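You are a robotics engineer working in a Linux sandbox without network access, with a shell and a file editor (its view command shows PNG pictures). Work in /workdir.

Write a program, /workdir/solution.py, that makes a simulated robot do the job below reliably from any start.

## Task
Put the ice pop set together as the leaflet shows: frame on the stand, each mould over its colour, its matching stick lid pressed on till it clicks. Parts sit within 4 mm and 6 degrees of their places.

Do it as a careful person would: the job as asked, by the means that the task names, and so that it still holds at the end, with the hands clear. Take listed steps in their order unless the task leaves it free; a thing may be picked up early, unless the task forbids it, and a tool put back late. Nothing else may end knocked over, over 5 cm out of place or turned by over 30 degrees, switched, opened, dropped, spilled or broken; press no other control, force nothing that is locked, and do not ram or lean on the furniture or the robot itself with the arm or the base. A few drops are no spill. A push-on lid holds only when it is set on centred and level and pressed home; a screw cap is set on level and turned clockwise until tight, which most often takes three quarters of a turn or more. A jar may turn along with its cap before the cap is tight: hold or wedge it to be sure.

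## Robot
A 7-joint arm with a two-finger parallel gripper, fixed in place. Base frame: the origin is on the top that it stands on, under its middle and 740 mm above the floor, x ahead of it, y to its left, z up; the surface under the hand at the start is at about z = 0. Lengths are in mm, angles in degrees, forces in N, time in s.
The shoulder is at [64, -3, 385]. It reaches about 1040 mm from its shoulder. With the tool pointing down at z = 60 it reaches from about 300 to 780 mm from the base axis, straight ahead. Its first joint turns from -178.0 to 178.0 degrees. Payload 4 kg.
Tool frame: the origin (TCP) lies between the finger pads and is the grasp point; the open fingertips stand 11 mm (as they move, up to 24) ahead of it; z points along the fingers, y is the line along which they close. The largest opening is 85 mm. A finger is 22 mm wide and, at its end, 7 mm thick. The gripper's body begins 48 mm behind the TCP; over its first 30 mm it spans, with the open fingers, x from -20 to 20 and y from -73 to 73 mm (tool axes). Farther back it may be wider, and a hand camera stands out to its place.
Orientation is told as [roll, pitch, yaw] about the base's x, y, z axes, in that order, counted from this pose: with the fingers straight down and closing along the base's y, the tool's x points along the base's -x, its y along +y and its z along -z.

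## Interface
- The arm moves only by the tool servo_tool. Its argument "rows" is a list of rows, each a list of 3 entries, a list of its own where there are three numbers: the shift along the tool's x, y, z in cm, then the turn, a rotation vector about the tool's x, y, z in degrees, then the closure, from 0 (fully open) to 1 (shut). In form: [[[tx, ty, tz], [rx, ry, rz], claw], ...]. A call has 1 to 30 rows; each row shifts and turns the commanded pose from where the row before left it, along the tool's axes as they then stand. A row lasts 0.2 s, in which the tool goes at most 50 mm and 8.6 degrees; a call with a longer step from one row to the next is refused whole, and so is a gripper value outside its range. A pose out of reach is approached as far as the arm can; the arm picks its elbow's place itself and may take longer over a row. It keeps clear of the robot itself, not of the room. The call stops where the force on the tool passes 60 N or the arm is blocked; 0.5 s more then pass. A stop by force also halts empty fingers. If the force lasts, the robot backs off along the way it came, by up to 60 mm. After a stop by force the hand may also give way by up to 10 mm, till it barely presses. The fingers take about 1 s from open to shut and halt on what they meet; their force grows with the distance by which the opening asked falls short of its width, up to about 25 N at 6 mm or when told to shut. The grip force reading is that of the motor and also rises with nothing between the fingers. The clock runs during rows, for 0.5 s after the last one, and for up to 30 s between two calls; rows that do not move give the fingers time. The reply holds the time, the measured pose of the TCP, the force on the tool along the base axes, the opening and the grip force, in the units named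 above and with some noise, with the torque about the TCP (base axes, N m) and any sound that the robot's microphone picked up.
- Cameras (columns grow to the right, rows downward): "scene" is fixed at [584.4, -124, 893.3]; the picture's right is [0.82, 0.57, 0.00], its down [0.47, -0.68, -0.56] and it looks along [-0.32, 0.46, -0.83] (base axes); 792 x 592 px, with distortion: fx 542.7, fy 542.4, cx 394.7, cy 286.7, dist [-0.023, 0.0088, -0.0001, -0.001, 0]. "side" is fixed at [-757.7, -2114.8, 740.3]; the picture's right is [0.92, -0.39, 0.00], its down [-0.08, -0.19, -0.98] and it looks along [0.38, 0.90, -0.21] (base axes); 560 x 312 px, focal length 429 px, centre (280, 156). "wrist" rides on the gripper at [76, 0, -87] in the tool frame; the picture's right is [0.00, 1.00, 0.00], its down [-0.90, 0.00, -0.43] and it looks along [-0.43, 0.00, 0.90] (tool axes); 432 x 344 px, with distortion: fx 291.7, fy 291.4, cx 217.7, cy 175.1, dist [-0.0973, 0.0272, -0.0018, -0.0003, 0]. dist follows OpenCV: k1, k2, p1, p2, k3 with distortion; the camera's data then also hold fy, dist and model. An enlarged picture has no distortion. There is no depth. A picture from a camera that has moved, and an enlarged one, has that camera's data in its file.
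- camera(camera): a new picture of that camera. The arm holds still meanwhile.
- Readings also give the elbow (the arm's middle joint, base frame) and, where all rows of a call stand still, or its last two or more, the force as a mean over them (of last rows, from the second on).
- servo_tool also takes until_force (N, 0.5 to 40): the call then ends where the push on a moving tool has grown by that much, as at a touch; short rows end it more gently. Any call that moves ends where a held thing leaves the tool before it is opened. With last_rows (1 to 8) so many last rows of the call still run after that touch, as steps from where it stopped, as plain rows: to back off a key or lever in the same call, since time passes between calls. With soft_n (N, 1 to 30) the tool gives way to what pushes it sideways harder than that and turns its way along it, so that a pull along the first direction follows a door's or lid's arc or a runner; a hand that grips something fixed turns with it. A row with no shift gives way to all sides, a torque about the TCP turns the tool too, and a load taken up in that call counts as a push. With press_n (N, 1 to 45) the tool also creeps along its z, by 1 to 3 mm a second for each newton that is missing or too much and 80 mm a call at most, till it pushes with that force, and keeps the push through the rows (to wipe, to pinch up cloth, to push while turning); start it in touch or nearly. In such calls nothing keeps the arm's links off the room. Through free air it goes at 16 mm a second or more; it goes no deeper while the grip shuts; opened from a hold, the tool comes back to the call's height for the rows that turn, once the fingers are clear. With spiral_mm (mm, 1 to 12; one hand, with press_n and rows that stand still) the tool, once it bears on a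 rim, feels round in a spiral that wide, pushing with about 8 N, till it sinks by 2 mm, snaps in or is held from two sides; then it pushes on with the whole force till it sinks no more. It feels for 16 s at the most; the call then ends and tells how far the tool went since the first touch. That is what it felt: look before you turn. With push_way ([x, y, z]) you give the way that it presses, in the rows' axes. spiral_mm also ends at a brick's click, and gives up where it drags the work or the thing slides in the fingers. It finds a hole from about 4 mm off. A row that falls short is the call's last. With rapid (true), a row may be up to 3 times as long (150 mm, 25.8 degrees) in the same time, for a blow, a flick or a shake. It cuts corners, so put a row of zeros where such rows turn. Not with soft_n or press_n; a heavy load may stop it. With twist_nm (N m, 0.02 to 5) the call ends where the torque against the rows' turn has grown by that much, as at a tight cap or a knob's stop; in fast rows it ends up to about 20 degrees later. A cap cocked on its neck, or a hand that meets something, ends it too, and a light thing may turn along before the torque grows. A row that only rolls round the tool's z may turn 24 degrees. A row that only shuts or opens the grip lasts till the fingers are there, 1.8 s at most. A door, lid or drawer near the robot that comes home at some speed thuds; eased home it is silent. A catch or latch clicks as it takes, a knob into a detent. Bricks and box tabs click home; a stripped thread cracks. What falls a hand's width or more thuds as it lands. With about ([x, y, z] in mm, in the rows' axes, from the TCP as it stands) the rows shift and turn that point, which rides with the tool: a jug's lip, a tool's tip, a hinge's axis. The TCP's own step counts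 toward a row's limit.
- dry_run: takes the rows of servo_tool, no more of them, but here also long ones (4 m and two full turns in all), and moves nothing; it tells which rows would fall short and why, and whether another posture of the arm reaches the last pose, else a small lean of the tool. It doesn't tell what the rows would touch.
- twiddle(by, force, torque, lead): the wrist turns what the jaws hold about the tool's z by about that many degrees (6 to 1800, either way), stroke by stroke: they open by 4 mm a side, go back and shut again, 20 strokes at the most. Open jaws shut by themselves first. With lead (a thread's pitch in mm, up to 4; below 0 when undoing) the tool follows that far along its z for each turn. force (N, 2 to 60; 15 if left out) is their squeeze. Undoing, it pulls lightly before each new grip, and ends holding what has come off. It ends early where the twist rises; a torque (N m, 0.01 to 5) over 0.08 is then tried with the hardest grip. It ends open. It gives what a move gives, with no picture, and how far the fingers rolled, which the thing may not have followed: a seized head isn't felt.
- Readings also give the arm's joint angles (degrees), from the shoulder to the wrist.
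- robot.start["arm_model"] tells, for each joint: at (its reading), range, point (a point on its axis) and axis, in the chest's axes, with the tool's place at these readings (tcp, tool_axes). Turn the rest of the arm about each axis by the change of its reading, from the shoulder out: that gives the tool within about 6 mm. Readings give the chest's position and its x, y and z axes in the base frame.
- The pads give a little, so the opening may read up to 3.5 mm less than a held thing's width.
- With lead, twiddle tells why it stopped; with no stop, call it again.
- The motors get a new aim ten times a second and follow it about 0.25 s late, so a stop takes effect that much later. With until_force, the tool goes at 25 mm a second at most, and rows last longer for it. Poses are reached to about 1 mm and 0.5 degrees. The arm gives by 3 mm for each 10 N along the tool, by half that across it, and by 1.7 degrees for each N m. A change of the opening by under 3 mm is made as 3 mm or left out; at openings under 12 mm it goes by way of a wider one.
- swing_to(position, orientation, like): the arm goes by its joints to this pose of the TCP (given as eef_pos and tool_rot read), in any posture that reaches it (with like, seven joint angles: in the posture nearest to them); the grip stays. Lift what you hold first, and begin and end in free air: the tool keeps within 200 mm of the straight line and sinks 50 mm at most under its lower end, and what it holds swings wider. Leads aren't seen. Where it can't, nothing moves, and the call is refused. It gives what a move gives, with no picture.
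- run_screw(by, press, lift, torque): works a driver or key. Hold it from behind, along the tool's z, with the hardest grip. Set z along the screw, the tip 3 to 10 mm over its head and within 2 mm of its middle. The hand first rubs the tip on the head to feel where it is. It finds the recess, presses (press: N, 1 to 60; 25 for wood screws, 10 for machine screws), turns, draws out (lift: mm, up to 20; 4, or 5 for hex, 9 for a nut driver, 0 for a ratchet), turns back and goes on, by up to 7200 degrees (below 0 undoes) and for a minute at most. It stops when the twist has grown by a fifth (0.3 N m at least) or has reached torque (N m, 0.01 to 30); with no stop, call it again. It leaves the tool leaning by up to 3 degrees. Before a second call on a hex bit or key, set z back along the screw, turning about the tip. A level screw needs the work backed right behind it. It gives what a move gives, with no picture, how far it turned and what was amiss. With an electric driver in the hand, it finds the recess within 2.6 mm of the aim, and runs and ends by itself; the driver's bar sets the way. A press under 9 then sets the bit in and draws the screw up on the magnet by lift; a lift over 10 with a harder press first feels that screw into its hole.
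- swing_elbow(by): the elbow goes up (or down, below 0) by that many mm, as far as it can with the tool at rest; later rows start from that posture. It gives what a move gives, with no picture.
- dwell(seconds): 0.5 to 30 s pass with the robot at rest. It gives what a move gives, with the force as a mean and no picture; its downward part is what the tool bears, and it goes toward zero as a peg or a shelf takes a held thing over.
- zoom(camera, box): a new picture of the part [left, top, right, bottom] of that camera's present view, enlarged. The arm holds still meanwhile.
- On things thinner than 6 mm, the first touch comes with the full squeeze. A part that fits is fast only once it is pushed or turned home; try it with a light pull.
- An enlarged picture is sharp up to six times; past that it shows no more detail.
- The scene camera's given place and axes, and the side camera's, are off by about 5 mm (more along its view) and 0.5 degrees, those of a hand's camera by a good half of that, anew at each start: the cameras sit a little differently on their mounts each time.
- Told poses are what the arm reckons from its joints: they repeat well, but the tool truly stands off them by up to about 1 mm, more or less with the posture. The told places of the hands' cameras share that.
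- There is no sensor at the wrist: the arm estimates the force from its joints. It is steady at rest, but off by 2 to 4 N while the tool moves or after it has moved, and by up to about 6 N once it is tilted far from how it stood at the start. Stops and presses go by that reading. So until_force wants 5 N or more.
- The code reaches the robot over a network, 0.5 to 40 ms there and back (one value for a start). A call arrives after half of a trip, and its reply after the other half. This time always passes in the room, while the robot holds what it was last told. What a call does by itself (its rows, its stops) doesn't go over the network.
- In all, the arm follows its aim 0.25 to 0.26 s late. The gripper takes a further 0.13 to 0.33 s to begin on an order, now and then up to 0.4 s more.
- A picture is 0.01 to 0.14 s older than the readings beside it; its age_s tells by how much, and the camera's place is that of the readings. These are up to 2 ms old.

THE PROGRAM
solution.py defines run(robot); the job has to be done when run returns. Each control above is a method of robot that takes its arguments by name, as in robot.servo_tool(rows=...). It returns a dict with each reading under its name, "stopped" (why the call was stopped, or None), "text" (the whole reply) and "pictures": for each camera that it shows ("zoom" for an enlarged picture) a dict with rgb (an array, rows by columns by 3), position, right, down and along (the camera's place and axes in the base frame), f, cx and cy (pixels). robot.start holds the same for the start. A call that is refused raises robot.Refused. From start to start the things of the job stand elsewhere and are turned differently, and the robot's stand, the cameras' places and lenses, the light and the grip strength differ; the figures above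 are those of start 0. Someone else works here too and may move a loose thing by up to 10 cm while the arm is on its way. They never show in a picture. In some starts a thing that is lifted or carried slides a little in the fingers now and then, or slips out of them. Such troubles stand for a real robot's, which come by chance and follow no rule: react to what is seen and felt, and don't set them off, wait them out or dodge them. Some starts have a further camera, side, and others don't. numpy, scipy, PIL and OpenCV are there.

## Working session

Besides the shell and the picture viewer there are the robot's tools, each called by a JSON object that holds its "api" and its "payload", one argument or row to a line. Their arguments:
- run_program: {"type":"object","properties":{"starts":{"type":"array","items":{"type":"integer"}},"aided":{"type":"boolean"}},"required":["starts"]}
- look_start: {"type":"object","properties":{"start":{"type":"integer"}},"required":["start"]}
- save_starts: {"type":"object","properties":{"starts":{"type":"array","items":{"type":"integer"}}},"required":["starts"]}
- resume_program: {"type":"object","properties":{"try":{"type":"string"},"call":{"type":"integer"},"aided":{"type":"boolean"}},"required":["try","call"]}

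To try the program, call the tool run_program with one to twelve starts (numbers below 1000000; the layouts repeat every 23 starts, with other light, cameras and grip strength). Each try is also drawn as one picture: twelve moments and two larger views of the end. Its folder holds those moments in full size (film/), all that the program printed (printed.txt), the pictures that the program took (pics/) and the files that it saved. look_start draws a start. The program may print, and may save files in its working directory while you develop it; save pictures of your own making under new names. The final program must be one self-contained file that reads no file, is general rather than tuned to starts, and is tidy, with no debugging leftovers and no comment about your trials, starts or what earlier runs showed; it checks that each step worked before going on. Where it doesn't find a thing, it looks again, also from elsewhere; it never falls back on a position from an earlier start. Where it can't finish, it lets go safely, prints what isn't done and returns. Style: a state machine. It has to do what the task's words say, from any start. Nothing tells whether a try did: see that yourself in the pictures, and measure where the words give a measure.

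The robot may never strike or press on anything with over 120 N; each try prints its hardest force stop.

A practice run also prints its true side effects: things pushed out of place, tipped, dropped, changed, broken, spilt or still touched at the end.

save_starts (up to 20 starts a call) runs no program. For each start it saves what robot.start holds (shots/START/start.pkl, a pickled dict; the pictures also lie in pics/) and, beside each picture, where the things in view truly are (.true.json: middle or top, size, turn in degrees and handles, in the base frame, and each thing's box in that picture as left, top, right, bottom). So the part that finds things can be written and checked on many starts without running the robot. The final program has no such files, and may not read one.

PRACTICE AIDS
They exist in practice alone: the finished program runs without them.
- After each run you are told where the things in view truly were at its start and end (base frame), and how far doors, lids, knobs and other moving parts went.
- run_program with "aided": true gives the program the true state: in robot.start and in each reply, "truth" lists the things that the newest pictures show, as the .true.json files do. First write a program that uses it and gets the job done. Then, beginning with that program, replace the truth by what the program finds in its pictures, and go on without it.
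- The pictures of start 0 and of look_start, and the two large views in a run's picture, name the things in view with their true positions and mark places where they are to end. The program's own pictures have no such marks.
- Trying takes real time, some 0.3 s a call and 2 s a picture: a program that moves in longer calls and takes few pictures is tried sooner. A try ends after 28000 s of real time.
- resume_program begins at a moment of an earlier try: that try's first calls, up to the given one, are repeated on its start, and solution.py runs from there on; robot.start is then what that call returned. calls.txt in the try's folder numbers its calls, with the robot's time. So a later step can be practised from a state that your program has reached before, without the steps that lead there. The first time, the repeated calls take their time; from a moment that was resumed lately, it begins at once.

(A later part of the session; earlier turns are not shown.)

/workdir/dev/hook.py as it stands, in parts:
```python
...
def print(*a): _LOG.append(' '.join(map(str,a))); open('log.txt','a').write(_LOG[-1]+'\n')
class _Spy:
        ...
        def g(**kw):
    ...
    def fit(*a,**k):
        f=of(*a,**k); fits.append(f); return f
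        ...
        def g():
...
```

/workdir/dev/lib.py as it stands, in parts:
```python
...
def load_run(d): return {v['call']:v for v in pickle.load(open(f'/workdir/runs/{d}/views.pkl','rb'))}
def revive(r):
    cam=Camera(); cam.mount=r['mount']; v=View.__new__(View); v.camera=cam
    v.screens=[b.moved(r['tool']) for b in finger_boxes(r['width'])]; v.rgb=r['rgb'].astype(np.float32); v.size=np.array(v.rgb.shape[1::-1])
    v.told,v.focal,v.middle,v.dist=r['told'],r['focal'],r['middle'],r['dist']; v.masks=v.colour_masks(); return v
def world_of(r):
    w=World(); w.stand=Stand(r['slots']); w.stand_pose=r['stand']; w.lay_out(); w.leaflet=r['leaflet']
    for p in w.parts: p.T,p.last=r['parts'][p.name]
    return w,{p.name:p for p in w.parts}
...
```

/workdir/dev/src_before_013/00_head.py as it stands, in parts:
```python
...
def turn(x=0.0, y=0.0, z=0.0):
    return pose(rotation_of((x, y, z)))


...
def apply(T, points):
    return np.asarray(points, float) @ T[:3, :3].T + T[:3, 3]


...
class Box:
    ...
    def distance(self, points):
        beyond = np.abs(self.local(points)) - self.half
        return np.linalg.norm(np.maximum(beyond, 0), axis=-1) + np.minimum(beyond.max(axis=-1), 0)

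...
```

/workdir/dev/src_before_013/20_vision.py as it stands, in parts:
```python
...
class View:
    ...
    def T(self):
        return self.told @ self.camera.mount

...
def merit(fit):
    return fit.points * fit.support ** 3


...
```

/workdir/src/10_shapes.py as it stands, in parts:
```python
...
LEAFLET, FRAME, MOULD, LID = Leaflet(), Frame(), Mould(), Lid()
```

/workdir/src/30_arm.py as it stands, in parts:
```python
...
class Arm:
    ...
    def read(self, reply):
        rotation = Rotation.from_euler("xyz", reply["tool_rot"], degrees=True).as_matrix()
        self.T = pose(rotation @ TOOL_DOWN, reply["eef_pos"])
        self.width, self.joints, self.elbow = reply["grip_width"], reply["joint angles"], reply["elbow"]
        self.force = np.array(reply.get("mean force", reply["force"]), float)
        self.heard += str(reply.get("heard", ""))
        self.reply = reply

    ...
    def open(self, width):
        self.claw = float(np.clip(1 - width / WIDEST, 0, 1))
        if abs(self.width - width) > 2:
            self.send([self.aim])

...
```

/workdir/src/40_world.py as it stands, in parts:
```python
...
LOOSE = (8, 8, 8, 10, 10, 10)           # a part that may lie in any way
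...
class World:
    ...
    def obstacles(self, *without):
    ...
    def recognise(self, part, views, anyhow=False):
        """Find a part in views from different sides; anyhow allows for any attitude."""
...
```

```bash
cd /workdir; sed -n '/#108 choose/,/#135/p' runs/016_start14/log.txt | cut -c1-230 | head -50; cat dev/whole.py; cat dev/t11.py; cat dev/hook.py
```

```text
exec(open('/workdir/dev/lib.py').read())
ims=[]
for a in sys.argv[1:]:
    d,_,cs=a.partition(':'); R=load_run(d)
    for c in cs.split(','):
        r=R[max(k for k in R if k<=int(c))]; im=r['rgb'][...,::-1].copy(); cv2.putText(im,f"{d} {r['call']}",(3,14),0,.5,(0,255,255),1); ims.append(im)
tile(ims,3,'/workdir/dev/g.png',432)
exec(open('/workdir/dev/lib.py').read())
np.set_printoptions(suppress=True,precision=2)
for a in sys.argv[1:]:
    d,c,n=a.split(':'); R=load_run(d); n=n.replace('_',' ')
    ks=[k for k in R if k<=int(c)][-3:]; vs=[revive(R[k]) for k in ks]; w,P=world_of(R[ks[-1]]); p=P[n]
    for q in w.parts: q.done=q.T is not None and q.T[2,2]>.99 and gap(nearest_twin(w.goal(q),q.T),q.T)[0]<5
    p.home=w.board@shift(-55,-235,80)
    any(w.recognise(p,vs,x) for x in(False,True))
    print(a,'in stand axes',(inverse(w.stand_pose)@p.T)[:3].round(2).tolist())
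    t=time.time(); pl=Planner(w,p); picks=pl.picks([(0,0)]); sk=pl.picks(SKEWS)
    print(len(picks),len(sk),[(round(c),g.width,o) for c,g,T,o in picks[:10]])
    m=pl.next_move()
    print(m and (m.grip.width,m.cost,m.opening,m.target[:3,3],m.target[2,2]),time.time()-t)


# ======== development hook (not part of the final program)
import pickle as _pk, time as _time, traceback as _tb
_LOG=[]; DROP={"mould":0.55,"frame":0.7}; DROP_SEED=0
def print(*a): _LOG.append(' '.join(map(str,a))); open('log.txt','a').write(_LOG[-1]+'\n')
class _Spy:
    def __init__(s,robot): s._r=robot; s.start=robot.start; s.Refused=robot.Refused; s.n=0; s.dry=0; s.j3=0; s.truth={}; s.ever={}; s.current=None; s.t=0; s.note(robot.start)
    def note(s,r):
        s.t=r.get('t',s.t)
        if 'truth' in r and r.get('pictures'):
            tr=r['truth']; s.truth={t['name']:t for t in (tr['things'] if isinstance(tr,dict) else tr)}
            for k,t in s.truth.items():
                o=s.ever.get(k)
                if o and k!=s.current and np.linalg.norm(np.subtract(o['centre'],t['centre']))>6: print(f"      #{s.n} ! MOVED {k} {o['centre']} y{o['yaw']} t{o['tilt']} -> {t['centre']} y{t['yaw']} t{t['tilt']}")
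                s.ever[k]=t
    def __getattr__(s,k):
        f=getattr(s._r,k)
        def g(**kw):
            s.n+=1; t0=_time.time(); r=f(**kw); s.note(r)
            if k=='dry_run':
                s.dry+=_time.time()-t0
                if 'would fall short' in r: print(f'      #{s.n} ! DRY {len(kw["rows"])} rows', r['would fall short'][:170])
                return r
            if k=='swing_to': print(f'      #{s.n} ! SWING',r['joint angles'])
            odd={a:b for a,b in r.items() if a not in s.start and a not in('mean force','truth','stopped') and not a.startswith(('joints allow','stopped in row'))}
            if k!='camera' and (odd or (r['stopped'] and 'as much as was asked' not in r['stopped'])): print(f'      #{s.n} !',(r['stopped'] or '')[:150],str(odd)[:250],r['eef_pos'],r['force'],r['grip_width'])
            return r
        return g
def _name(p): return 'white frame' if p.colour is None else p.colour+(' pop mould' if p.shape is MOULD else ' stick lid')
def _err(spy,p,T=None):
    T=p.T if T is None else T
    if T is None: return 'lost'
    c=apply(T,{FRAME:(0,0,6),MOULD:(0,0,42.5),LID:(0,0,-14)}[p.shape]); t=spy.truth.get(_name(p))
    s=f'{np.round(c,1)} y{heading(T[:3,0]):.1f} t{angle_between(T[:3,2],UP):.1f}'
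    if t: s+=f" ERR {np.round(c-t['centre'],1)} {(heading(T[:3,0])-t['yaw']+90)%180-90:.1f} tilt {t['tilt']}"
    return s
def _six(T): return np.round(np.r_[T[:3,3],vector_of(T[:3,:3])],1)
def run(robot):
    np.set_printoptions(suppress=True,linewidth=200)
    spy=_Spy(robot); job=Job(spy); w=job.world; fits=[]; views=[]
    of=w.fit
    def fit(*a,**k):
        f=of(*a,**k); fits.append(f); return f
    w.fit=fit
    ol=job.look
    def look(*a):
        before={p.name for p in w.parts if p.T is not None}
        v=ol(*a); v.call=spy.n
        gone=before-{p.name for p in w.parts if p.T is not None}
        if gone: print(f'      #{spy.n} gone',gone)
        views.append(dict(call=spy.n,cam=a[0] if a else 'wrist',told=v.told,focal=v.focal,middle=v.middle,dist=v.dist,rgb=np.clip(v.rgb,0,255).astype(np.uint8),tool=job.arm.T,width=job.arm.width,mount=v.camera.mount,parts={p.name:(p.T,p.last) for p in w.parts},held=job.held,part=job.part and job.part.name,truth=spy.truth,stand=w.stand_pose,slots=w.stand and w.stand.slots,board=w.board,leaflet=w.leaflet))
        return v
    job.look=look
    it=job.arm.is_twisted
    def tw():
        r=it()
        if r: print(f'      #{spy.n} ! twisted',job.arm.joints,job.arm.elbow)
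        return r
    job.arm.is_twisted=tw
    om=job.arm.move
    def move(poses):
        try: om(poses)
        except Setback: print(f'      #{spy.n} ! move off {np.round(job.arm.T[:3,3]-poses[-1][:3,3],1)} {gap(job.arm.T,poses[-1])[1]:.1f} joints {job.arm.joints} F {job.arm.force}'); raise
    job.arm.move=move
    rng=np.random.default_rng(int(robot.start['pictures']['scene']['rgb'].astype(np.int64).sum())+DROP_SEED); dropped=set(); ot=job.travel
    def travel(target):
        p=job.part
        if job.held is None or p.name in dropped or not job.move.final: return ot(target)
        dropped.add(p.name)
        if rng.random()>=DROP.get(p.shape.name,0): return ot(target)
        legs=route(job.arm.aim,target,loaded_skin(p.shape,inverse(job.held),job.move.grip.width),w.obstacles(p))
        poses=sum(legs,[]); k=int(rng.integers(max(0,len(legs[0])-2),len(poses)-2)); rows=[]; arm=job.arm
        for i,T in enumerate(poses[:k+3]):
            step,arm.aim=inverse(arm.aim)@T,T
            rows.append([(step[:3,3]/10).tolist(),vector_of(step[:3,:3]).tolist(),1.0 if i<k else 1-(job.move.grip.width+14)/WIDEST])
        for i in range(0,len(rows),30): arm.read(spy.servo_tool(rows=rows[i:i+30]))
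        arm.aim=arm.T; arm.claw=1-(job.move.grip.width+14)/WIDEST; arm.send([arm.aim]*3); arm.close()
        raise Setback(f'INJECTED drop of {p.name} at row {k} of {len(poses)}')
    job.travel=travel
    def spied(name):
        f=getattr(job,name)
        def g():
            spy.current=_name(job.part) if job.part and name not in('plan','approach') else None; del fits[:]; t0=_time.process_time(); n0=spy.n; h0=job.held
            nxt=f(); p=job.part; s=''
            sup=' '.join(f'{x.support:.2f}/{x.seen:.2f}' for x in (fits[-3:] if name!='carry' else fits[:1]+fits[1:][-1:]))
            if name=='calibrate': s=f"{job.arm.joints} stand {_six(w.stand_pose)} mount {_six(job.cameras['wrist'].mount)} true {spy.truth.get('steel stand',{}).get('centre')}"
            if name=='survey': s=f"leaflet {None if w.leaflet is None else _six(inverse(w.board)@w.leaflet)}\n"+'\n'.join(f'      {q.name} {_err(spy,q)}' for q in w.parts)
            if name=='choose' and spy.n>n0: s=f'{p.name} {_err(spy,p)} {sup}'
            if name=='replan' or (name=='plan' and nxt.__name__=='approach'): m=job.move; s=f"{p.name} w{m.grip.width} lean{angle_between(m.grip.T[:3,2],-UP):.0f} open{m.opening} c{m.cost:.0f} final {m.final} {np.round(m.target[:3,3])}"
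            if name in('approach','check'): s=f'{_err(spy,p)} {sup}'
            if name=='take': s=f'w{job.arm.width} bias {_six(job.held@inverse(job.held_bias)@inverse(job.held))} {sup}'
            if name=='carry': s=f'slid {_six(job.held@inverse(h0))} {_err(spy,p,views[-1]["tool"]@job.held)} {sup}'
            if name=='lower': s=f'left {np.round(job.arm.T[:3,3]-job.seat()[:3,3],1)} F {job.arm.force}'
            if name=='press': s=f'{spy.n-n0} calls {job.arm.heard} left {np.round(job.arm.T[:3,3]-job.seat()[:3,3],1)}'
            if name=='inspect': s='\n'.join(f'      {q.name} {_err(spy,q)}' for q in w.parts)+' '+' '.join(f'{x.support:.2f}' for x in fits)
            if s: print(f'#{spy.n} {spy.t:.0f}s cpu{_time.process_time()-t0:.0f} {name} {s}')
            return nxt
        g.__name__=name; setattr(job,name,g)
    for n in 'find_stand calibrate survey choose plan approach take carry lower press release check recover replan inspect'.split(): spied(n)
    try: job.run()
    except Exception: print(_tb.format_exc())
    import builtins; builtins.print(_LOG[-1]); print(f'dry {spy.dry:.0f}s')
    _pk.dump(views,open('views.pkl','wb'))
```

```bash
cd /workdir; sed -n '/^#108 /,/^#160 /p' runs/016_start14/log.txt | cut -c1-250 | head -30; python3 dev/whole.py 016_start14:108,115,131,138,155,178 016_start4:455,459,463; ls runs/016_start14; sed -n 108,125p runs/016_start14/calls.txt | cut -c1-250
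```

```text
#108 119s cpu1 choose yellow mould [382.1 272.1  30. ] y-2.9 t89.0 ERR [1.1 0.1 0. ] 0.1 tilt 89 0.87/1.00 0.69/1.00 0.51/1.00
#109 119s cpu13 plan yellow mould w44 lean90 open58 c206 final False [425. 482.  24.]
#113 136s cpu0 approach [382.2 272.6  29.7] y-3.0 t89.0 ERR [ 1.2  0.6 -0.3] 0.0 tilt 89 0.92/1.00
take: the jaws did not close on the yellow mould
#131 152s cpu1 choose yellow mould [382.2 272.3  29.2] y-1.6 t89.3 ERR [ 1.2 -0.7 -0.8] 0.4 tilt 89 0.84/1.00 0.62/1.00 0.57/1.00
#132 152s cpu14 plan yellow mould w44 lean90 open53 c242 final False [404. 476.  24.]
#137 173s cpu0 approach [382.4 273.4  29.4] y-1.8 t89.1 ERR [ 1.4  0.4 -0.6] 0.2 tilt 89 0.87/1.00
take: the jaws did not close on the yellow mould
#155 192s cpu1 choose yellow mould [382.  272.3  29.7] y-1.6 t88.4 ERR [ 1.  -0.7 -0.3] 0.4 tilt 89 0.87/1.00 0.69/1.00 0.50/1.00
#156 192s cpu13 plan yellow mould w42 lean90 open56 c220 final False [425. 482.  24.]
#160 209s cpu0 approach [382.3 272.3  29.6] y-1.5 t88.4 ERR [ 1.3 -0.7 -0.4] 0.5 tilt 89 0.90/1.00
calls.txt
film
film.png
log.txt
pics
printed.txt
solution.py
views.pkl
108 119.3 s camera
109 133.1 s dry_run
110 133.1 s dry_run
111 134.8 s servo_tool
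112 135.8 s servo_tool
113 135.9 s camera
114 136.9 s servo_tool
115 138.8 s servo_tool
116 140.6 s servo_tool
117 141.7 s servo_tool
118 142.8 s servo_tool
119 143.0 s dry_run
120 144.4 s servo_tool
121 145.9 s servo_tool
122 146.0 s camera
123 146.2 s dry_run
124 147.5 s servo_tool
125 147.5 s camera
```

View /workdir/dev/g.png

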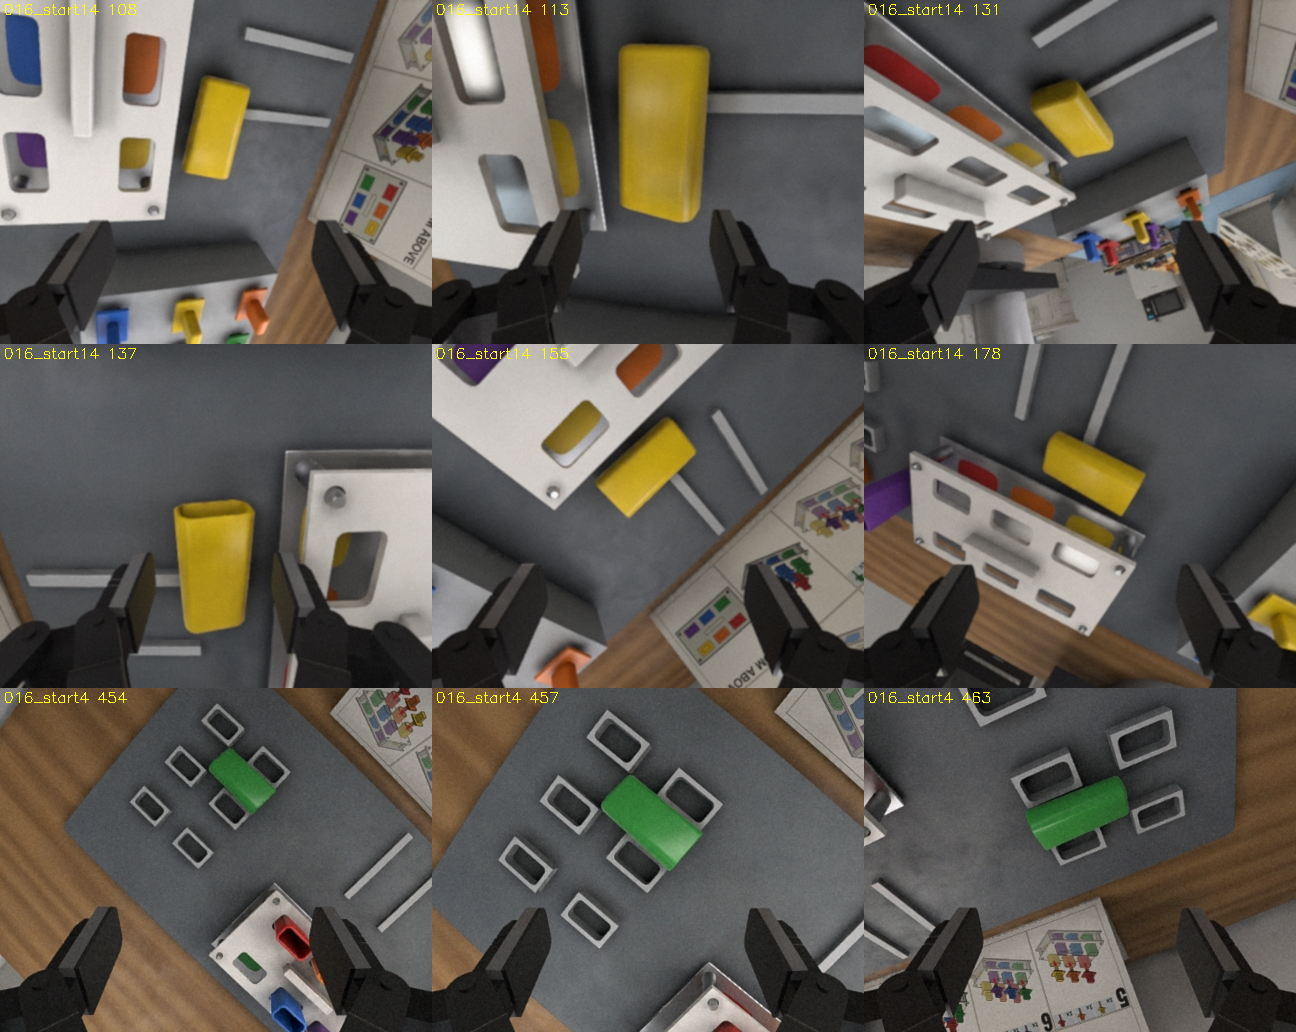

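```bash
cd /workdir; cp solution.py dev/hooked_016.py; cat > solution.py <<'E'
def run(robot):
    r=robot.start
    print({k:r[k] for k in ('eef_pos','tool_rot','force','grip_width','grip_force','stopped')})
    r=robot.camera(camera='wrist'); print(r.get('truth'))
    robot.camera(camera='scene')
    r=robot.dwell(seconds=1)
    print({k:r[k] for k in ('eef_pos','tool_rot','force','grip_width','grip_force','stopped')})
E
```

```text
(no output)
```

{"api": "resume_program", "payload": {
  "try": "016_start14",
  "call": 116
}}

```text
start 14: the program ran to its end; ended at 142 s after 3 calls; force stops 0; side effects: ip mould yellow is still touched; picture: runs/017_start14/film.png
truly, at the start (base frame, mm): white frame middle [455.0, 320.0, 34.0], turned -90.0 degrees; red pop mould middle [407.0, 613.0, 57.0], turned 91.0 degrees; orange pop mould middle [232.0, 572.0, 57.0], turned 11.0 degrees; yellow pop mould middle [432.0, 677.0, 57.0], turned -178.0 degrees; green pop mould middle [496.0, 708.0, 57.0], turned -177.0 degrees; blue pop mould middle [328.0, 707.0, 57.0], turned -87.0 degrees; purple pop mould middle [253.0, 482.0, 57.0], turned 16.0 degrees; red stick lid middle [295.0, 0.0, 66.0], turned -90.0 degrees; orange stick lid middle [445.0, 85.0, 66.0], turned -90.0 degrees; yellow stick lid middle [370.0, 85.0, 66.0], turned -90.0 degrees; green stick lid middle [445.0, 0.0, 66.0], turned -90.0 degrees; blue stick lid middle [295.0, 85.0, 66.0], turned -90.0 degrees; purple stick lid middle [370.0, 0.0, 66.0], turned -90.0 degrees; steel stand middle [275.0, 320.0, 43.0], turned -90.0 degrees; grey prep board middle [350.0, 320.0, 36.0], turned -90.0 degrees; leaflet middle [650.0, 353.0, 133.0], turned -90.0 degrees
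truly, at the end (base frame, mm): white frame middle [275.0, 319.0, 72.0], turned -90.0 degrees; red pop mould middle [407.0, 613.0, 57.0], turned 91.0 degrees; orange pop mould middle [232.0, 572.0, 57.0], turned 11.0 degrees; yellow pop mould middle [382.0, 273.0, 30.0], turned -2.0 degrees; green pop mould middle [496.0, 708.0, 57.0], turned -177.0 degrees; blue pop mould middle [328.0, 707.0, 57.0], turned -87.0 degrees; purple pop mould middle [253.0, 482.0, 57.0], turned 16.0 degrees; red stick lid middle [295.0, 0.0, 66.0], turned -90.0 degrees; orange stick lid middle [445.0, 85.0, 66.0], turned -90.0 degrees; yellow stick lid middle [370.0, 85.0, 66.0], turned -90.0 degrees; green stick lid middle [445.0, 0.0, 66.0], turned -90.0 degrees; blue stick lid middle [295.0, 85.0, 66.0], turned -90.0 degrees; purple stick lid middle [370.0, 0.0, 66.0], turned -90.0 degrees; grey prep board middle [350.0, 320.0, 36.0], turned -90.0 degrees; steel stand middle [275.0, 320.0, 43.0], turned -90.0 degrees; leaflet middle [650.0, 353.0, 133.0], turned -90.0 degrees
{'eef_pos': [383.4, 242.0, 43.0], 'tool_rot': [-10.6, -1.1, -92.7], 'force': [-2.1, 2.2, 2.5], 'grip_width': 49.7, 'grip_force': 43.3, 'stopped': None}
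None
{'eef_pos': [383.4, 242.0, 43.0], 'tool_rot': [-10.6, -1.1, -92.7], 'force': [-2.2, 2.0, 2.9], 'grip_width': 49.7, 'grip_force': 43.0, 'stopped': None}
```

```bash
cd /workdir; cp dev/hooked_016.py solution.py; ls runs/017_start14/pics runs/017_start14/film; python3 -c "
import cv2,glob,numpy as np
fs=sorted(glob.glob('runs/017_start14/pics/*wrist.png'))
a=cv2.imread(fs[-1]); a=cv2.resize(a,None,fx=2,fy=2,interpolation=cv2.INTER_CUBIC)
b=cv2.imread(sorted(glob.glob('runs/017_start14/pics/*scene.png'))[-1]); b=cv2.resize(b,(int(792*688/592),688))
cv2.imwrite('dev/g.png',np.hstack([a,b]))"
```

```text
runs/017_start14/film:
00_0s.png
01_12s.png
02_25s.png
03_47s.png
04_59s.png
05_73s.png
06_78s.png
07_90s.png
08_104s.png
09_116s.png
10_141s.png
11_142s.png

runs/017_start14/pics:
137_wrist.json
137_wrist.png
138_scene.json
138_scene.png
```

View /workdir/dev/g.png

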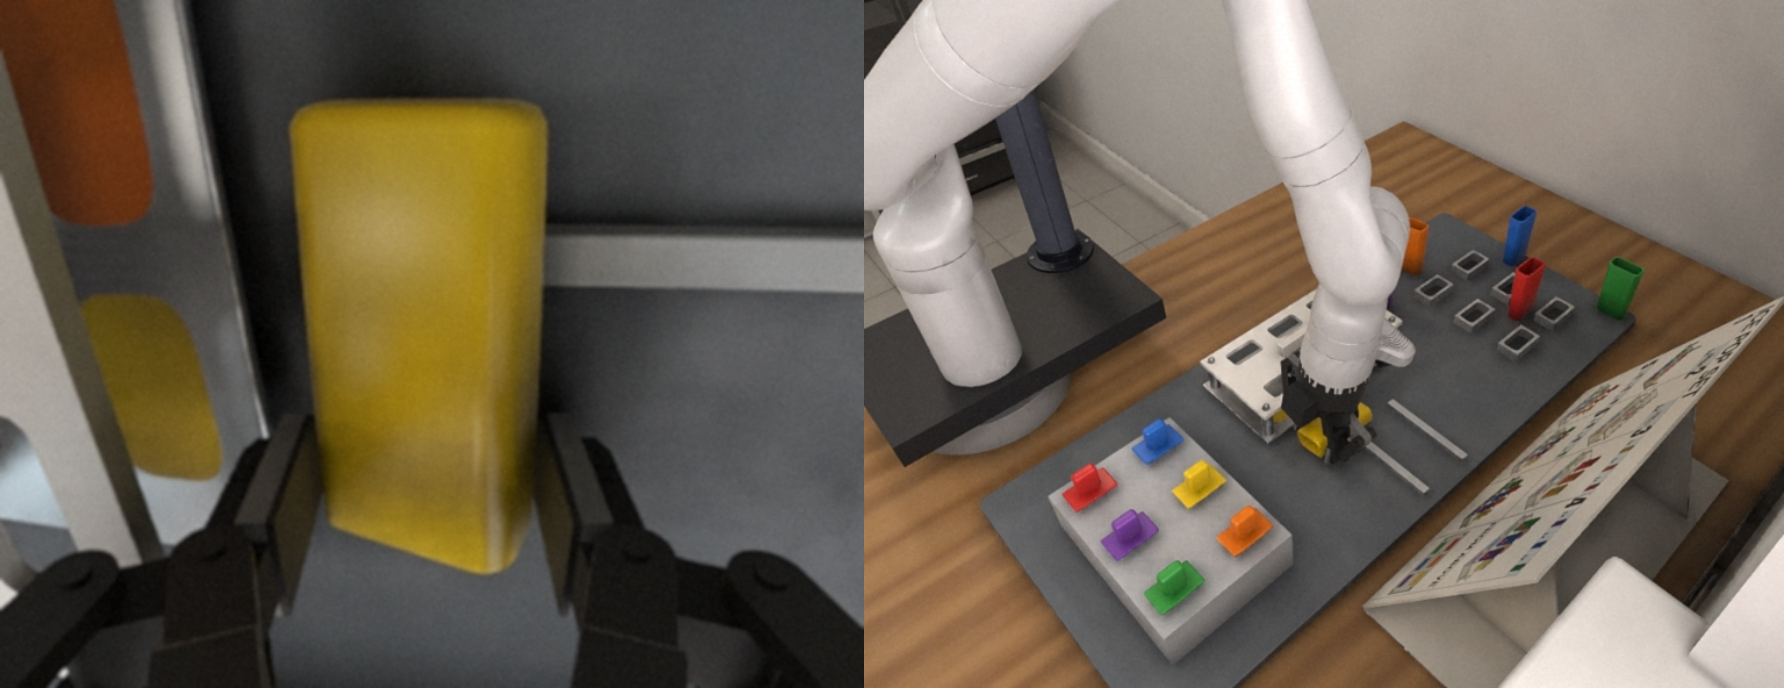

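```bash
cd /workdir; cat src/20_vision.py; cat dev/lib.py
```

```text
# -------------------------------------------------------------------------------------- vision

# colour: lowest and highest hue, least saturation
COLOURS = {"red": (-16, 11, 0.42), "orange": (13, 35, 0.42), "yellow": (38, 66, 0.36),
           "green": (90, 160, 0.27), "blue": (203, 240, 0.38), "purple": (252, 305, 0.27)}


def white_balance(rgb):
    """Gains that make the picture's nearly grey things grey."""
    pixels = cv2.blur(rgb.astype(np.float32), (5, 5))[::3, ::3].reshape(-1, 3)
    gain = np.ones(3, np.float32)
    for limit in (0.28, 0.18, 0.1):
        tinted = pixels * gain
        top = tinted.max(axis=1)
        grey = pixels[(top - tinted.min(axis=1) < limit * top) & (top > 50) & (top < 235)]
        if len(grey) > 200:
            gain = 1 / np.median(grey / grey.mean(axis=1, keepdims=True), axis=0)
    return gain


class Camera:
    """What is learnt about one camera: its colour cast and how it sits off its told place."""

    def __init__(self):
        self.mount = np.eye(4)
        self.gains = []


def told_place(picture):
    u, _, v = np.linalg.svd(np.c_[picture["right"], picture["down"], picture["along"]])
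    return pose(u @ v, picture["position"])


class View:
    """One picture, taken from the place told. screens are blocks that hid things, such as the fingers."""

    def __init__(self, picture, camera, told, screens=()):
        camera.gains.append(white_balance(picture["rgb"]))
        self.camera, self.told, self.screens = camera, told, list(screens)
        self.rgb = picture["rgb"].astype(np.float32) * np.mean(camera.gains, axis=0).astype(np.float32)
        self.size = np.array(self.rgb.shape[1::-1])
        self.focal = np.array([picture["f"], picture.get("fy", picture["f"])])
        self.middle = np.array([picture["cx"], picture["cy"]]) - 0.5
        self.dist = np.asarray(picture.get("dist", np.zeros(5)), float)
        self.masks = self.colour_masks()

    def colour_masks(self):
        hue, saturation, value = cv2.split(cv2.cvtColor(cv2.GaussianBlur(self.rgb, (0, 0), 0.8), cv2.COLOR_RGB2HSV))
        hue = np.where(hue > 330, hue - 360, hue)
        vivid = saturation * value > 13
        masks = {colour: vivid & (hue >= low) & (hue <= high) & (saturation > least)
                 for colour, (low, high, least) in COLOURS.items()}
        masks["orange"] &= saturation > np.minimum(0.72, 0.64 + 0.035 * (hue - 27))     # wood is paler
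        return {colour: mask.astype(np.float32) for colour, mask in masks.items()}

    @property
    def T(self):
        return self.told @ self.camera.mount

    @property
    def eye(self):
        return self.T[:3, 3]

    def project(self, points):
        seen = apply(inverse(self.T), points)
        x, y = np.moveaxis(np.clip(seen[..., :2] / np.maximum(seen[..., 2:], 1e-3), -3, 3), -1, 0)
        k1, k2, p1, p2, k3 = self.dist
        r2 = x * x + y * y
        bend = 1 + r2 * (k1 + r2 * (k2 + r2 * k3))
        return np.stack([x * bend + 2 * p1 * x * y + p2 * (r2 + 2 * x * x),
                         y * bend + p1 * (r2 + 2 * y * y) + 2 * p2 * x * y], axis=-1) * self.focal + self.middle

    def ray(self, pixel):
        flat = ((np.asarray(pixel, float) - self.middle) / self.focal).reshape(1, 1, 2)
        return unit(self.T[:3, :3] @ np.r_[cv2.undistortPoints(flat, np.eye(3), self.dist).ravel(), 1])

    def on_level(self, pixel, z):
        """Where a pixel's ray meets the height z, or None."""
        ray = self.ray(pixel)
        return self.eye + ray * (z - self.eye[2]) / ray[2] if ray[2] < -0.15 and self.eye[2] > z else None

    def inside(self, pixels, border=0):
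        return ((pixels >= border) & (pixels <= self.size - 1 - border)).all(axis=-1)

    def shows(self, points, screens=(), border=4):
        """Which points lie in the picture with nothing known in front of them."""
        return self.inside(self.project(points), border) & ~hidden_by([*self.screens, *screens], self.eye, points)

    def scale(self, point):
        """Pixels per mm at a point."""
        return self.focal[0] / max(30.0, (point - self.eye) @ self.T[:3, 2])

    @staticmethod
    def sample(image, pixels):
        grid = np.asarray(pixels, np.float32)
        flat = grid if grid.ndim == 3 else grid[None]
        values = cv2.remap(image, flat[..., 0], flat[..., 1], cv2.INTER_LINEAR, borderMode=cv2.BORDER_REPLICATE)
        return values if grid.ndim == 3 else values[0]

    def paint(self, pieces, grow=0):
        """The mask of convex pieces, each given by its corner points."""
        mask = np.zeros(self.rgb.shape[:2], np.uint8)
        for corners in pieces:
            if (apply(inverse(self.T), corners)[:, 2] > 20).all():
                hull = cv2.convexHull(np.round(self.project(corners) * 8).astype(np.int32))
                cv2.fillConvexPoly(mask, hull, 1, shift=3)
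        return cv2.dilate(mask, np.ones((2 * grow + 1,) * 2, np.uint8)) if grow else mask

    def blobs(self, mask, least=12):
        """Middle and area of each patch in a mask, the largest first."""
        tidy = cv2.morphologyEx(mask.astype(np.uint8), cv2.MORPH_OPEN, np.ones((3, 3), np.uint8))
        _, _, stats, middles = cv2.connectedComponentsWithStats(tidy)
        found = [(middle, area) for middle, area in zip(middles[1:], stats[1:, cv2.CC_STAT_AREA]) if area >= least]
        return sorted(found, key=lambda blob: -blob[1])

    def find_edges(self, pixels, normals, reach, colour):
        """Along each normal, where the colour ends or, with no colour, where it gets darker."""
        offsets = np.arange(-math.ceil(reach) - 5, math.ceil(reach) + 5.1, 0.5)
        grid = pixels[:, None] + offsets[None, :, None] * normals[:, None]
        rgb = self.sample(self.rgb, grid)
        signal = self.sample(self.masks[colour], grid) if colour else np.log(rgb.mean(axis=2) + 12)
        total = np.cumsum(signal, axis=1)
        places = np.arange(9, len(offsets) - 9)
        drop = (total[:, places - 1] - total[:, places - 5] - total[:, places + 4] + total[:, places]) / 4
        best = (np.minimum(drop, 1) * (1 - 0.25 * np.abs(offsets[places]) / (reach + 1))).argmax(axis=1)
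        rows, at = np.arange(len(pixels)), places[best]
        found = drop[rows, best] > (0.5 if colour else 0.17)
        contrast = rgb[rows, at - 5] - rgb[rows, at + 5]
        if colour:
            contrast -= 0.7 * contrast.mean(axis=1, keepdims=True)
        profile = (rgb * contrast[:, None]).sum(axis=2)
        near = at[:, None] + np.arange(-4, 5)
        slope = profile[rows[:, None], near - 2] - profile[rows[:, None], near + 2]
        peak = slope[:, 1:-1].argmax(axis=1) + 1
        a, b, c = (slope[rows, peak + k] for k in (-1, 0, 1))
        fine = np.clip(0.5 * (a - c) / np.minimum(a - 2 * b + c, -1e-6), -1, 1)
        return pixels + (offsets[at + peak - 4] + 0.5 * fine)[:, None] * normals, found


class Match:
    """A shape's outline as one view should show it, and the edges found near that.

    kin are blocks of the same colour, in front of which the outline cannot be made out.
    """

    def __init__(self, view, shape, T, colour, reach, screens=(), kin=()):
        self.view, self.scale = view, view.scale(apply(T, shape.centre))
        self.total = self.tested = 0
        found = [(np.zeros((0, 3)), np.zeros((0, 2)), np.zeros((0, 2)))]
        for points, way, off, tint in shape.outlines(apply(inverse(T), view.eye), max(2.0, 3 / self.scale), colour):
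            self.total += len(points)
            shown = view.shows(apply(T, points), screens)
            if not shown.any():
                continue
            points, way, off = points[shown], way[shown], unit(off[shown])
            world = apply(T, points)
            pixels = view.project(world)
            normals = unit(view.project(apply(T, points + 0.2 * way)) - pixels) @ [[0, -1], [1, 0]]
            outward = view.project(apply(T, points + 0.2 * off)) - pixels
            normals *= np.where((normals * outward).sum(axis=1) < 0, -1, 1)[:, None]
            edges, good = view.find_edges(pixels, normals, min(25.0, max(1.5, reach * self.scale)), tint)
            blended = np.zeros(len(points), bool)
            if kin and tint:
                blended = hidden_by(kin, view.eye, 3 * world - 2 * view.eye)
                blended &= view.sample(view.masks[tint], pixels + 3.5 * normals) > 0.5
            self.tested += (~blended).sum()
            found.append((points[good & ~blended], normals[good & ~blended], edges[good & ~blended]))
        self.points, self.normals, self.edges = (np.vstack(v) for v in zip(*found))

    def misses(self, T):
        return ((self.view.project(apply(T, self.points)) - self.edges) * self.normals).sum(axis=1)

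    def agreement(self, T):
        """The number of outline points that an edge bears out."""
        return np.exp(-0.5 * self.misses(T) ** 2 / (0.8 ** 2 + (0.5 * self.scale) ** 2)).sum()


def solve(misses, step, spread, slack):
    """Robust least squares for step, held towards zero with the given spread."""
    for _ in range(4):
        miss = misses(step)
        slopes = np.array([(misses(step + 0.01 * e) - miss) / 0.01 for e in np.eye(len(step))]).T
        weight = 0.4 / (1 + (miss / slack) ** 2) ** 2
        step = step - np.linalg.solve((slopes.T * weight) @ slopes + np.diag(1 / spread ** 2),
                                      (slopes.T * weight) @ miss + step / spread ** 2)
    return step


class Fit:
    """The pose near a guess at which a shape agrees best with the views.

    spread tells how far the guess may be off: three shifts and three turns, along axes.
    support is the share of the visible outline that was found, and seen the share that was visible.
    """

    def __init__(self, shape, guess, views, colour, spread, reach=6.0, axes=None, screens=(), kin=()):
        pivot = pose(axes, apply(guess, shape.centre))
        rest = inverse(pivot) @ guess
        step, matches = np.zeros(6), []
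        for span in (reach, reach * 0.6, reach * 0.3, 1.0):
            matches = [Match(view, shape, pivot @ nudge(step) @ rest, colour, span, screens, kin) for view in views]
            slack = np.concatenate([np.full(len(m.points), max(1.2, span * m.scale)) for m in matches])
            if len(slack) >= 8:
                step = solve(lambda s: np.concatenate([m.misses(pivot @ nudge(s) @ rest) for m in matches]),
                             step, np.asarray(spread, float), slack)
        self.T = pivot @ nudge(step) @ rest
        self.points = sum(m.agreement(self.T) for m in matches)
        self.support = self.points / max(12, sum(m.tested for m in matches))
        self.seen = max(m.tested / max(1, m.total) for m in matches)


def merit(fit):
    return fit.points * fit.support ** 3


def calibrate(camera, stand, T, views):
    """Find the hand camera's true place together with the stand's pose."""
    pivot = pose(None, T[:3, 3])
    rest = inverse(pivot) @ T
    spread = np.array([20, 20, 0.5, 0.1, 0.1, 5, 4, 4, 4, 0.3, 0.3, 0.3])
    step = np.zeros(12)

    def placed(s):
        camera.mount = nudge(s[6:])
        return pivot @ nudge(s[:6]) @ rest

    for span in (10, 7, 4, 2, 1):
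        matches = [Match(view, stand, placed(step), None, span) for view in views]
        slack = np.concatenate([np.full(len(m.points), max(1.5, span * m.scale)) for m in matches])
        step = solve(lambda s: np.concatenate([m.misses(placed(s)) for m in matches]), step, spread, slack)
    T = placed(step)
    return T, sum(m.agreement(T) for m in matches) / max(1, sum(m.tested for m in matches))


def find_stand(view, height):
    """The stand's pose and which colour lies in which slot, from six patches on a grid."""
    spots = []
    for colour, mask in view.masks.items():
        for middle, area in view.blobs(mask)[:8]:
            point = view.on_level(middle, height)
            if point is not None and np.linalg.norm(point) < 1100:
                size = area / view.scale(point) ** 2 / abs(view.ray(middle)[2]) * (view.ray(middle) @ view.T[:3, 2])
                if 700 < size < 2400:
                    spots.append((colour, point))
    best = (9.0, None, None)
    for (_, a), (_, b) in itertools.combinations(spots, 2):
        if abs(np.linalg.norm(a - b) - 136) < 12:
            for row in (36, -36):
                T = pose(rotation_of((0, 0, heading(b - a))), (a + b) / 2) @ shift(y=row)
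                errors, slots = [], {}
                for slot in SLOTS:
                    error, colour = min((np.linalg.norm(p - apply(T, (*slot, 0))), c) for c, p in spots)
                    errors.append(error)
                    slots[colour] = slot
                if len(slots) == len(SLOTS) and max(errors) < best[0]:
                    best = (max(errors), T, slots)
    return best[1:]


def frame_guesses(view, height, around, span=420, cell=3.0):
    """Likely poses of the frame lying level: the picture, seen from above, is matched with its pattern."""
    steps = np.arange(-span, span, cell)
    plan = np.stack([*np.meshgrid(around[0] + steps, around[1] + steps), np.full((len(steps),) * 2, height)], axis=-1)
    pixels = view.project(plan)
    pale = view.sample(view.rgb, pixels).min(axis=2)
    pale = np.where(view.inside(pixels), pale, np.median(view.rgb)).astype(np.float32)
    reach = np.arange(-48, 49) * cell
    spots = np.stack([*np.meshgrid(reach, reach), np.zeros((len(reach),) * 2)], axis=-1)
    guesses = []
    for yaw in range(0, 180, 4):
        x, y = np.abs(np.moveaxis(apply(turn(z=-yaw), spots)[..., :2], -1, 0))
        window = (np.abs(y - 36) < 12) & ((x < 22) | (np.abs(x - 68) < 22))
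        white = (x < 118) & (y < 62) & ~window
        border = (x < 127) & (y < 71) & ~white & ~window
        pattern = white / white.sum() - 0.5 * window / window.sum() - 0.5 * border / border.sum()
        scores = cv2.filter2D(pale, -1, pattern.astype(np.float32))
        for _ in range(3):
            _, score, _, (column, row) = cv2.minMaxLoc(scores)
            guesses.append((score, pose(rotation_of((0, 0, yaw)), plan[row, column])))
            cv2.circle(scores, (column, row), 12, -1e3, -1)
    distinct = []
    for _, T in sorted(guesses, key=lambda guess: -guess[0]):
        if all(gap(T, other)[0] > 25 for other in distinct):
            distinct.append(T)
    return distinct[:5]



def find_leaflet(views, around):
    """The leaflet's pose, sought along the edge of the board."""
    fits = [Fit(LEAFLET, around @ shift(y=y), views, None, (10, 12, 0.1, 0.1, 0.1, 2), 14) for y in range(-140, 141, 14)]
    return max(fits, key=lambda fit: fit.points)


class Stain:
    """Where a view shows a colour that none of the known convex pieces accounts for."""

    def __init__(self, view, colour, known):
        self.view = view
        self.open = 1 - view.paint(known + [box.corners() for box in view.screens], 2)
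        self.mask = view.masks[colour].astype(np.uint8) * self.open
        self.blobs = view.blobs(self.mask)[:5]

    def compare(self, shape, poses):
        """For each pose: how well its silhouette overlaps the stain, and the step in pixels onto it."""
        centre = apply(poses[0], shape.centre)
        middle, reach = self.view.project(centre), 75 * self.view.scale(centre)
        low = np.clip(middle - reach, 0, self.view.size - 2).astype(int)
        high = np.clip(middle + reach, low + 2, self.view.size).astype(int)
        mask, free = (image[low[1]:high[1], low[0]:high[0]] for image in (self.mask, self.open))
        stain = cv2.moments(mask, True)
        outlines = [np.round((self.view.project(np.array([apply(T, piece) for T in poses])) - low) * 8).astype(np.int32)
                    for piece in shape.pieces]
        overlaps, steps = np.zeros(len(poses)), np.zeros((len(poses), 2))
        for k in range(len(poses)):
            drawn = np.zeros(mask.shape, np.uint8)
            for corners in outlines:
                cv2.fillConvexPoly(drawn, cv2.convexHull(corners[k]), 1, shift=3)
            drawn &= free
            moments = cv2.moments(drawn, True)
            if min(moments["m00"], stain["m00"]) > 10:
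                overlaps[k] = cv2.countNonZero(drawn & mask) / cv2.countNonZero(drawn | mask)
                steps[k] = [stain[m] / stain["m00"] - moments[m] / moments["m00"] for m in ("m10", "m01")]
        return overlaps, steps


def meeting_points(stains):
    """Places where the rays of two views' blobs meet, those of the largest blobs first."""
    found = []
    for one, other in itertools.combinations(stains, 2):
        for (pixel_a, area_a), (pixel_b, area_b) in itertools.product(one.blobs, other.blobs):
            a, b = one.view.ray(pixel_a), other.view.ray(pixel_b)
            if angle_between(a, b) > 10:
                s, t = np.linalg.lstsq(np.c_[a, -b], other.view.eye - one.view.eye, rcond=None)[0]
                p, q = one.view.eye + s * a, other.view.eye + t * b
                area = min(area_a / one.view.scale(p) ** 2, area_b / other.view.scale(q) ** 2)
                if np.linalg.norm(p - q) < 25 and -25 < p[2] < 170 and 150 < area < 7000:
                    found.append((area / (10 + np.linalg.norm(p - q)), (p + q) / 2))
    distinct = []
    for _, point in sorted(found, key=lambda meeting: -meeting[0]):
        if all(np.linalg.norm(point - other) > 30 for other in distinct):
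            distinct.append(point)
    return distinct[:3]


def silhouette_guesses(shape, stains, centre, attitudes):
    """The few attitudes about a place whose silhouettes suit the stains best."""
    stains = [stain for stain in stains if stain.view.shows(centre[None])[0]] or stains
    poses = [shift(*centre) @ A @ shift(*-shape.centre) for A in attitudes]
    slopes = np.vstack([(stain.view.project(centre + np.eye(3)) - stain.view.project(centre)).T for stain in stains])
    for _ in range(2):
        overlaps, steps = zip(*(stain.compare(shape, poses) for stain in stains))
        moves = np.hstack(steps) @ np.linalg.pinv(slopes, rcond=0.05).T
        poses = [shift(*np.clip(move, -20, 20)) @ T for move, T in zip(moves, poses)]
    distinct = []
    for k in np.argsort(-np.mean(overlaps, axis=0))[:20]:
        if all(min(gap(poses[k], twin)[1] for twin in (T, T @ turn(z=180))) > 25 for T in distinct):
            distinct.append(poses[k])
    return distinct[:5]

import glob,pickle,json,sys,time
for f in sorted(glob.glob('/workdir/src/*.py')): exec(compile(open(f).read(),f,'exec'))
def load_start(i): return pickle.load(open(f'/workdir/shots/{i}/start.pkl','rb'))
def truth_of(i):
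    T={}
    for c in('scene','wrist','side'):
        for t in json.load(open(f'/workdir/shots/{i}/pics/000_{c}.true.json'))['things']: T[t['name']]=t
    f=T['white frame']; a=math.radians(f['yaw']+90)
    T.setdefault('steel stand',dict(centre=[f['centre'][0]-180*math.cos(a),f['centre'][1]-180*math.sin(a),43],yaw=f['yaw']))
    return T
def overlay(view,items,sc=3,pad=25,size=None):
    im=cv2.resize(np.clip(view.rgb[...,::-1],0,255).astype(np.uint8),None,fx=sc,fy=sc,interpolation=cv2.INTER_CUBIC); allp=[]
    for shape,T in items:
        for P,_,_,tint in shape.outlines(apply(inverse(T),view.eye),1.5,'x'):
            if not len(P): continue
            u=(view.project(apply(T,P))+.5)*sc-.5; allp.append(u)
            for q in u: cv2.circle(im,(int(round(q[0]*8)),int(round(q[1]*8))),6,(255,255,0) if tint else (255,0,255),-1,cv2.LINE_AA,3)
    if pad is not None and allp:
        u=np.vstack(allp); lo=np.maximum(u.min(0)-pad,0).astype(int); hi=(u.max(0)+pad).astype(int); im=im[lo[1]:hi[1],lo[0]:hi[0]]
    return im
def tile(ims,cols,fn,cell=None):
    ims=[i for i in ims if i.size]
    if cell: ims=[cv2.resize(i,None,fx=min(cell/i.shape[0],cell/i.shape[1]),fy=min(cell/i.shape[0],cell/i.shape[1]),interpolation=cv2.INTER_AREA) for i in ims]
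    h=max(i.shape[0] for i in ims); w=max(i.shape[1] for i in ims); t=[]
    for i in ims:
        c=np.zeros((h,w,3),np.uint8); c[:i.shape[0],:i.shape[1]]=i; t.append(c)
    while len(t)%cols: t.append(np.zeros_like(t[0]))
    cv2.imwrite(fn,np.vstack([np.hstack(t[k:k+cols]) for k in range(0,len(t),cols)]))
def show(T): return f'{np.round(T[:3,3],1)} yaw {heading(T[:3,0]):.1f} axis {np.round(T[:3,2],3)}'
def load_run(d): return {v['call']:v for v in pickle.load(open(f'/workdir/runs/{d}/views.pkl','rb'))}
def revive(r):
    cam=Camera(); cam.mount=r['mount']; v=View.__new__(View); v.camera=cam
    v.screens=[b.moved(r['tool']) for b in finger_boxes(r['width'])]; v.rgb=r['rgb'].astype(np.float32); v.size=np.array(v.rgb.shape[1::-1])
    v.told,v.focal,v.middle,v.dist=r['told'],r['focal'],r['middle'],r['dist']; v.masks=v.colour_masks(); return v
def world_of(r):
    w=World(); w.stand=Stand(r['slots']); w.stand_pose=r['stand']; w.lay_out(); w.leaflet=r['leaflet']
    for p in w.parts: p.T,p.last=r['parts'][p.name]
    return w,{p.name:p for p in w.parts}
def draw_fit(w,p,T,v,sc=4,pad=40,reach=1.5):
    im=cv2.resize(np.clip(v.rgb[...,::-1],0,255).astype(np.uint8),None,fx=sc,fy=sc,interpolation=cv2.INTER_CUBIC); allp=[]
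    screens=w.obstacles(p)
    def dot(q,c,r=10): cv2.circle(im,(int(round(((q[0]+.5)*sc-.5)*8)),int(round(((q[1]+.5)*sc-.5)*8))),r,c,-1,cv2.LINE_AA,3)
    for P,_,_,tint in p.shape.outlines(apply(inverse(T),v.eye),2,'x'):
        if not len(P): continue
        W=apply(T,P); u=v.project(W); sh=v.shows(W,screens); allp.append(u*sc)
        for q,s in zip(u,sh): dot(q,(255,255,0) if s else (0,0,0),8)
    m=Match(v,p.shape,T,p.colour,reach,screens,w.kin(p))
    for q in m.edges: dot(q,(255,0,255),12)
    u=np.vstack(allp); lo=np.maximum(u.min(0)-pad,0).astype(int); hi=(u.max(0)+pad).astype(int)
    return im[lo[1]:hi[1],lo[0]:hi[0]]
```

```bash
cd /workdir; cat > dev/t12.py <<'E'
exec(open('/workdir/dev/lib.py').read())
np.set_printoptions(suppress=True,precision=2)
for a in sys.argv[1:]:
    d,c,n=a.split(':'); R=load_run(d); n=n.replace('_',' ')
    ks=[k for k in R if k<=int(c)][-3:]; vs=[revive(R[k]) for k in ks]; w,P=world_of(R[ks[-1]]); p=P[n]
    p.T=None
    any(w.recognise(p,vs,x) for x in(False,True)); T=p.T
    print(a,'roll',round(math.degrees(math.asin(T[2,0])),1),apply(T,MOULD.centre))
    for r in (-45,-30,-15,0,15,30,45):
        f=w.fit(p,T@turn(z=r),vs,LOOSE,4)
        sk=apply(f.T,np.vstack(MOULD.pieces)); sk2=apply(f.T,MOULD.skin)
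        print('  ',r,round(math.degrees(math.asin(f.T[2,0])),1),apply(f.T,MOULD.centre),f'{f.points:.0f} {f.support:.2f} {merit(f):.0f}', round(min(b.distance(sk2).min() for b in w.obstacles(p)),1))
E
python3 dev/t12.py 016_start14:108:yellow_mould 016_start14:131:yellow_mould 016_start14:155:yellow_mould 016_start4:463:green_mould 016_start4:108:yellow_mould 016_start4:257:red_mould
```

```text
016_start14:108:yellow_mould roll 13.7 [382.07 272.13  29.99]
   -45 -8.9 [382.28 272.1   30.67] 233 0.75 98 -1.6
   -30 -8.2 [382.29 272.12  30.68] 235 0.75 100 -1.6
   -15 12.6 [382.1  272.11  29.96] 270 0.87 179 -1.4
   0 13.7 [382.08 272.13  29.99] 271 0.87 182 -1.6
   15 15.1 [382.05 272.16  30.03] 275 0.87 183 -2.0
   30 15.9 [382.02 272.16  30.06] 274 0.87 180 -2.2
   45 20.2 [382.   272.18  30.33] 266 0.86 169 -3.4
016_start14:131:yellow_mould roll 12.5 [382.21 272.31  29.16]
   -45 -4.9 [382.8  272.18  28.85] 218 0.76 96 -2.2
   -30 6.9 [382.42 272.21  28.78] 239 0.83 135 -2.6
   -15 10.0 [382.26 272.29  29.07] 242 0.84 141 -2.4
   0 12.6 [382.21 272.3   29.16] 241 0.84 142 -1.8
   15 17.8 [382.14 272.35  29.43] 234 0.83 135 -3.4
   30 18.4 [382.17 272.33  29.62] 235 0.83 132 -3.7
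   45 23.3 [382.41 272.6   30.51] 218 0.74 89 -4.9
016_start14:155:yellow_mould roll 10.7 [381.96 272.33  29.67]
   -45 -4.9 [382.06 272.54  30.87] 244 0.80 124 -2.5
   -30 -1.3 [382.1  272.48  30.5 ] 253 0.81 137 -2.4
   -15 8.9 [382.   272.34  29.65] 273 0.87 177 -2.3
   0 11.0 [381.95 272.35  29.67] 273 0.87 178 -1.6
   15 14.5 [381.86 272.33  29.77] 272 0.87 180 -2.5
   30 15.6 [381.83 272.35  29.81] 272 0.87 181 -2.8
   45 23.5 [381.68 272.53  30.53] 254 0.82 142 -4.6
016_start4:463:green_mould roll -20.8 [407.29 569.74  31.17]
   -45 -22.1 [407.33 569.74  31.28] 245 0.86 156 -3.6
   -30 -21.7 [407.33 569.72  31.22] 242 0.86 153 -3.9
   -15 -21.3 [407.31 569.74  31.2 ] 246 0.86 157 -4.1
   0 -20.8 [407.29 569.74  31.18] 248 0.86 159 -4.3
   15 -20.2 [407.28 569.75  31.13] 248 0.87 161 -4.4
   30 -19.2 [407.27 569.72  31.03] 234 0.86 151 -4.6
   45 -17.2 [407.27 569.68  30.73] 204 0.84 122 -4.5
016_start4:108:yellow_mould roll 1.0 [398.   375.52  30.49]
   -45 -5.6 [398.13 375.7   31.06] 312 0.90 225 -1.6
   -30 0.0 [398.   375.54  30.56] 323 0.94 265 -1.3
   -15 0.5 [397.99 375.51  30.51] 323 0.94 267 -1.4
   0 1.0 [398.   375.52  30.49] 320 0.93 257 -1.5
   15 1.3 [398.   375.51  30.45] 320 0.93 257 -1.6
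   30 6.6 [397.99 375.45  30.15] 312 0.90 226 -2.8
   45 9.3 [398.01 375.45  29.93] 303 0.89 211 -4.0
016_start4:257:red_mould roll 13.1 [404.64 617.21  34.67]
   -45 -16.4 [404.18 617.51  32.85] 198 0.64 52 -12.3
   -30 10.8 [404.65 617.15  34.31] 271 0.83 155 -3.6
   -15 12.2 [404.63 617.18  34.53] 279 0.84 163 -3.2
   0 13.1 [404.64 617.21  34.68] 283 0.84 169 -3.2
   15 13.5 [404.64 617.21  34.75] 283 0.84 169 -3.3
   30 14.0 [404.63 617.21  34.83] 284 0.84 169 -3.3
   45 16.4 [404.54 617.32  34.99] 269 0.83 153 -2.7
```

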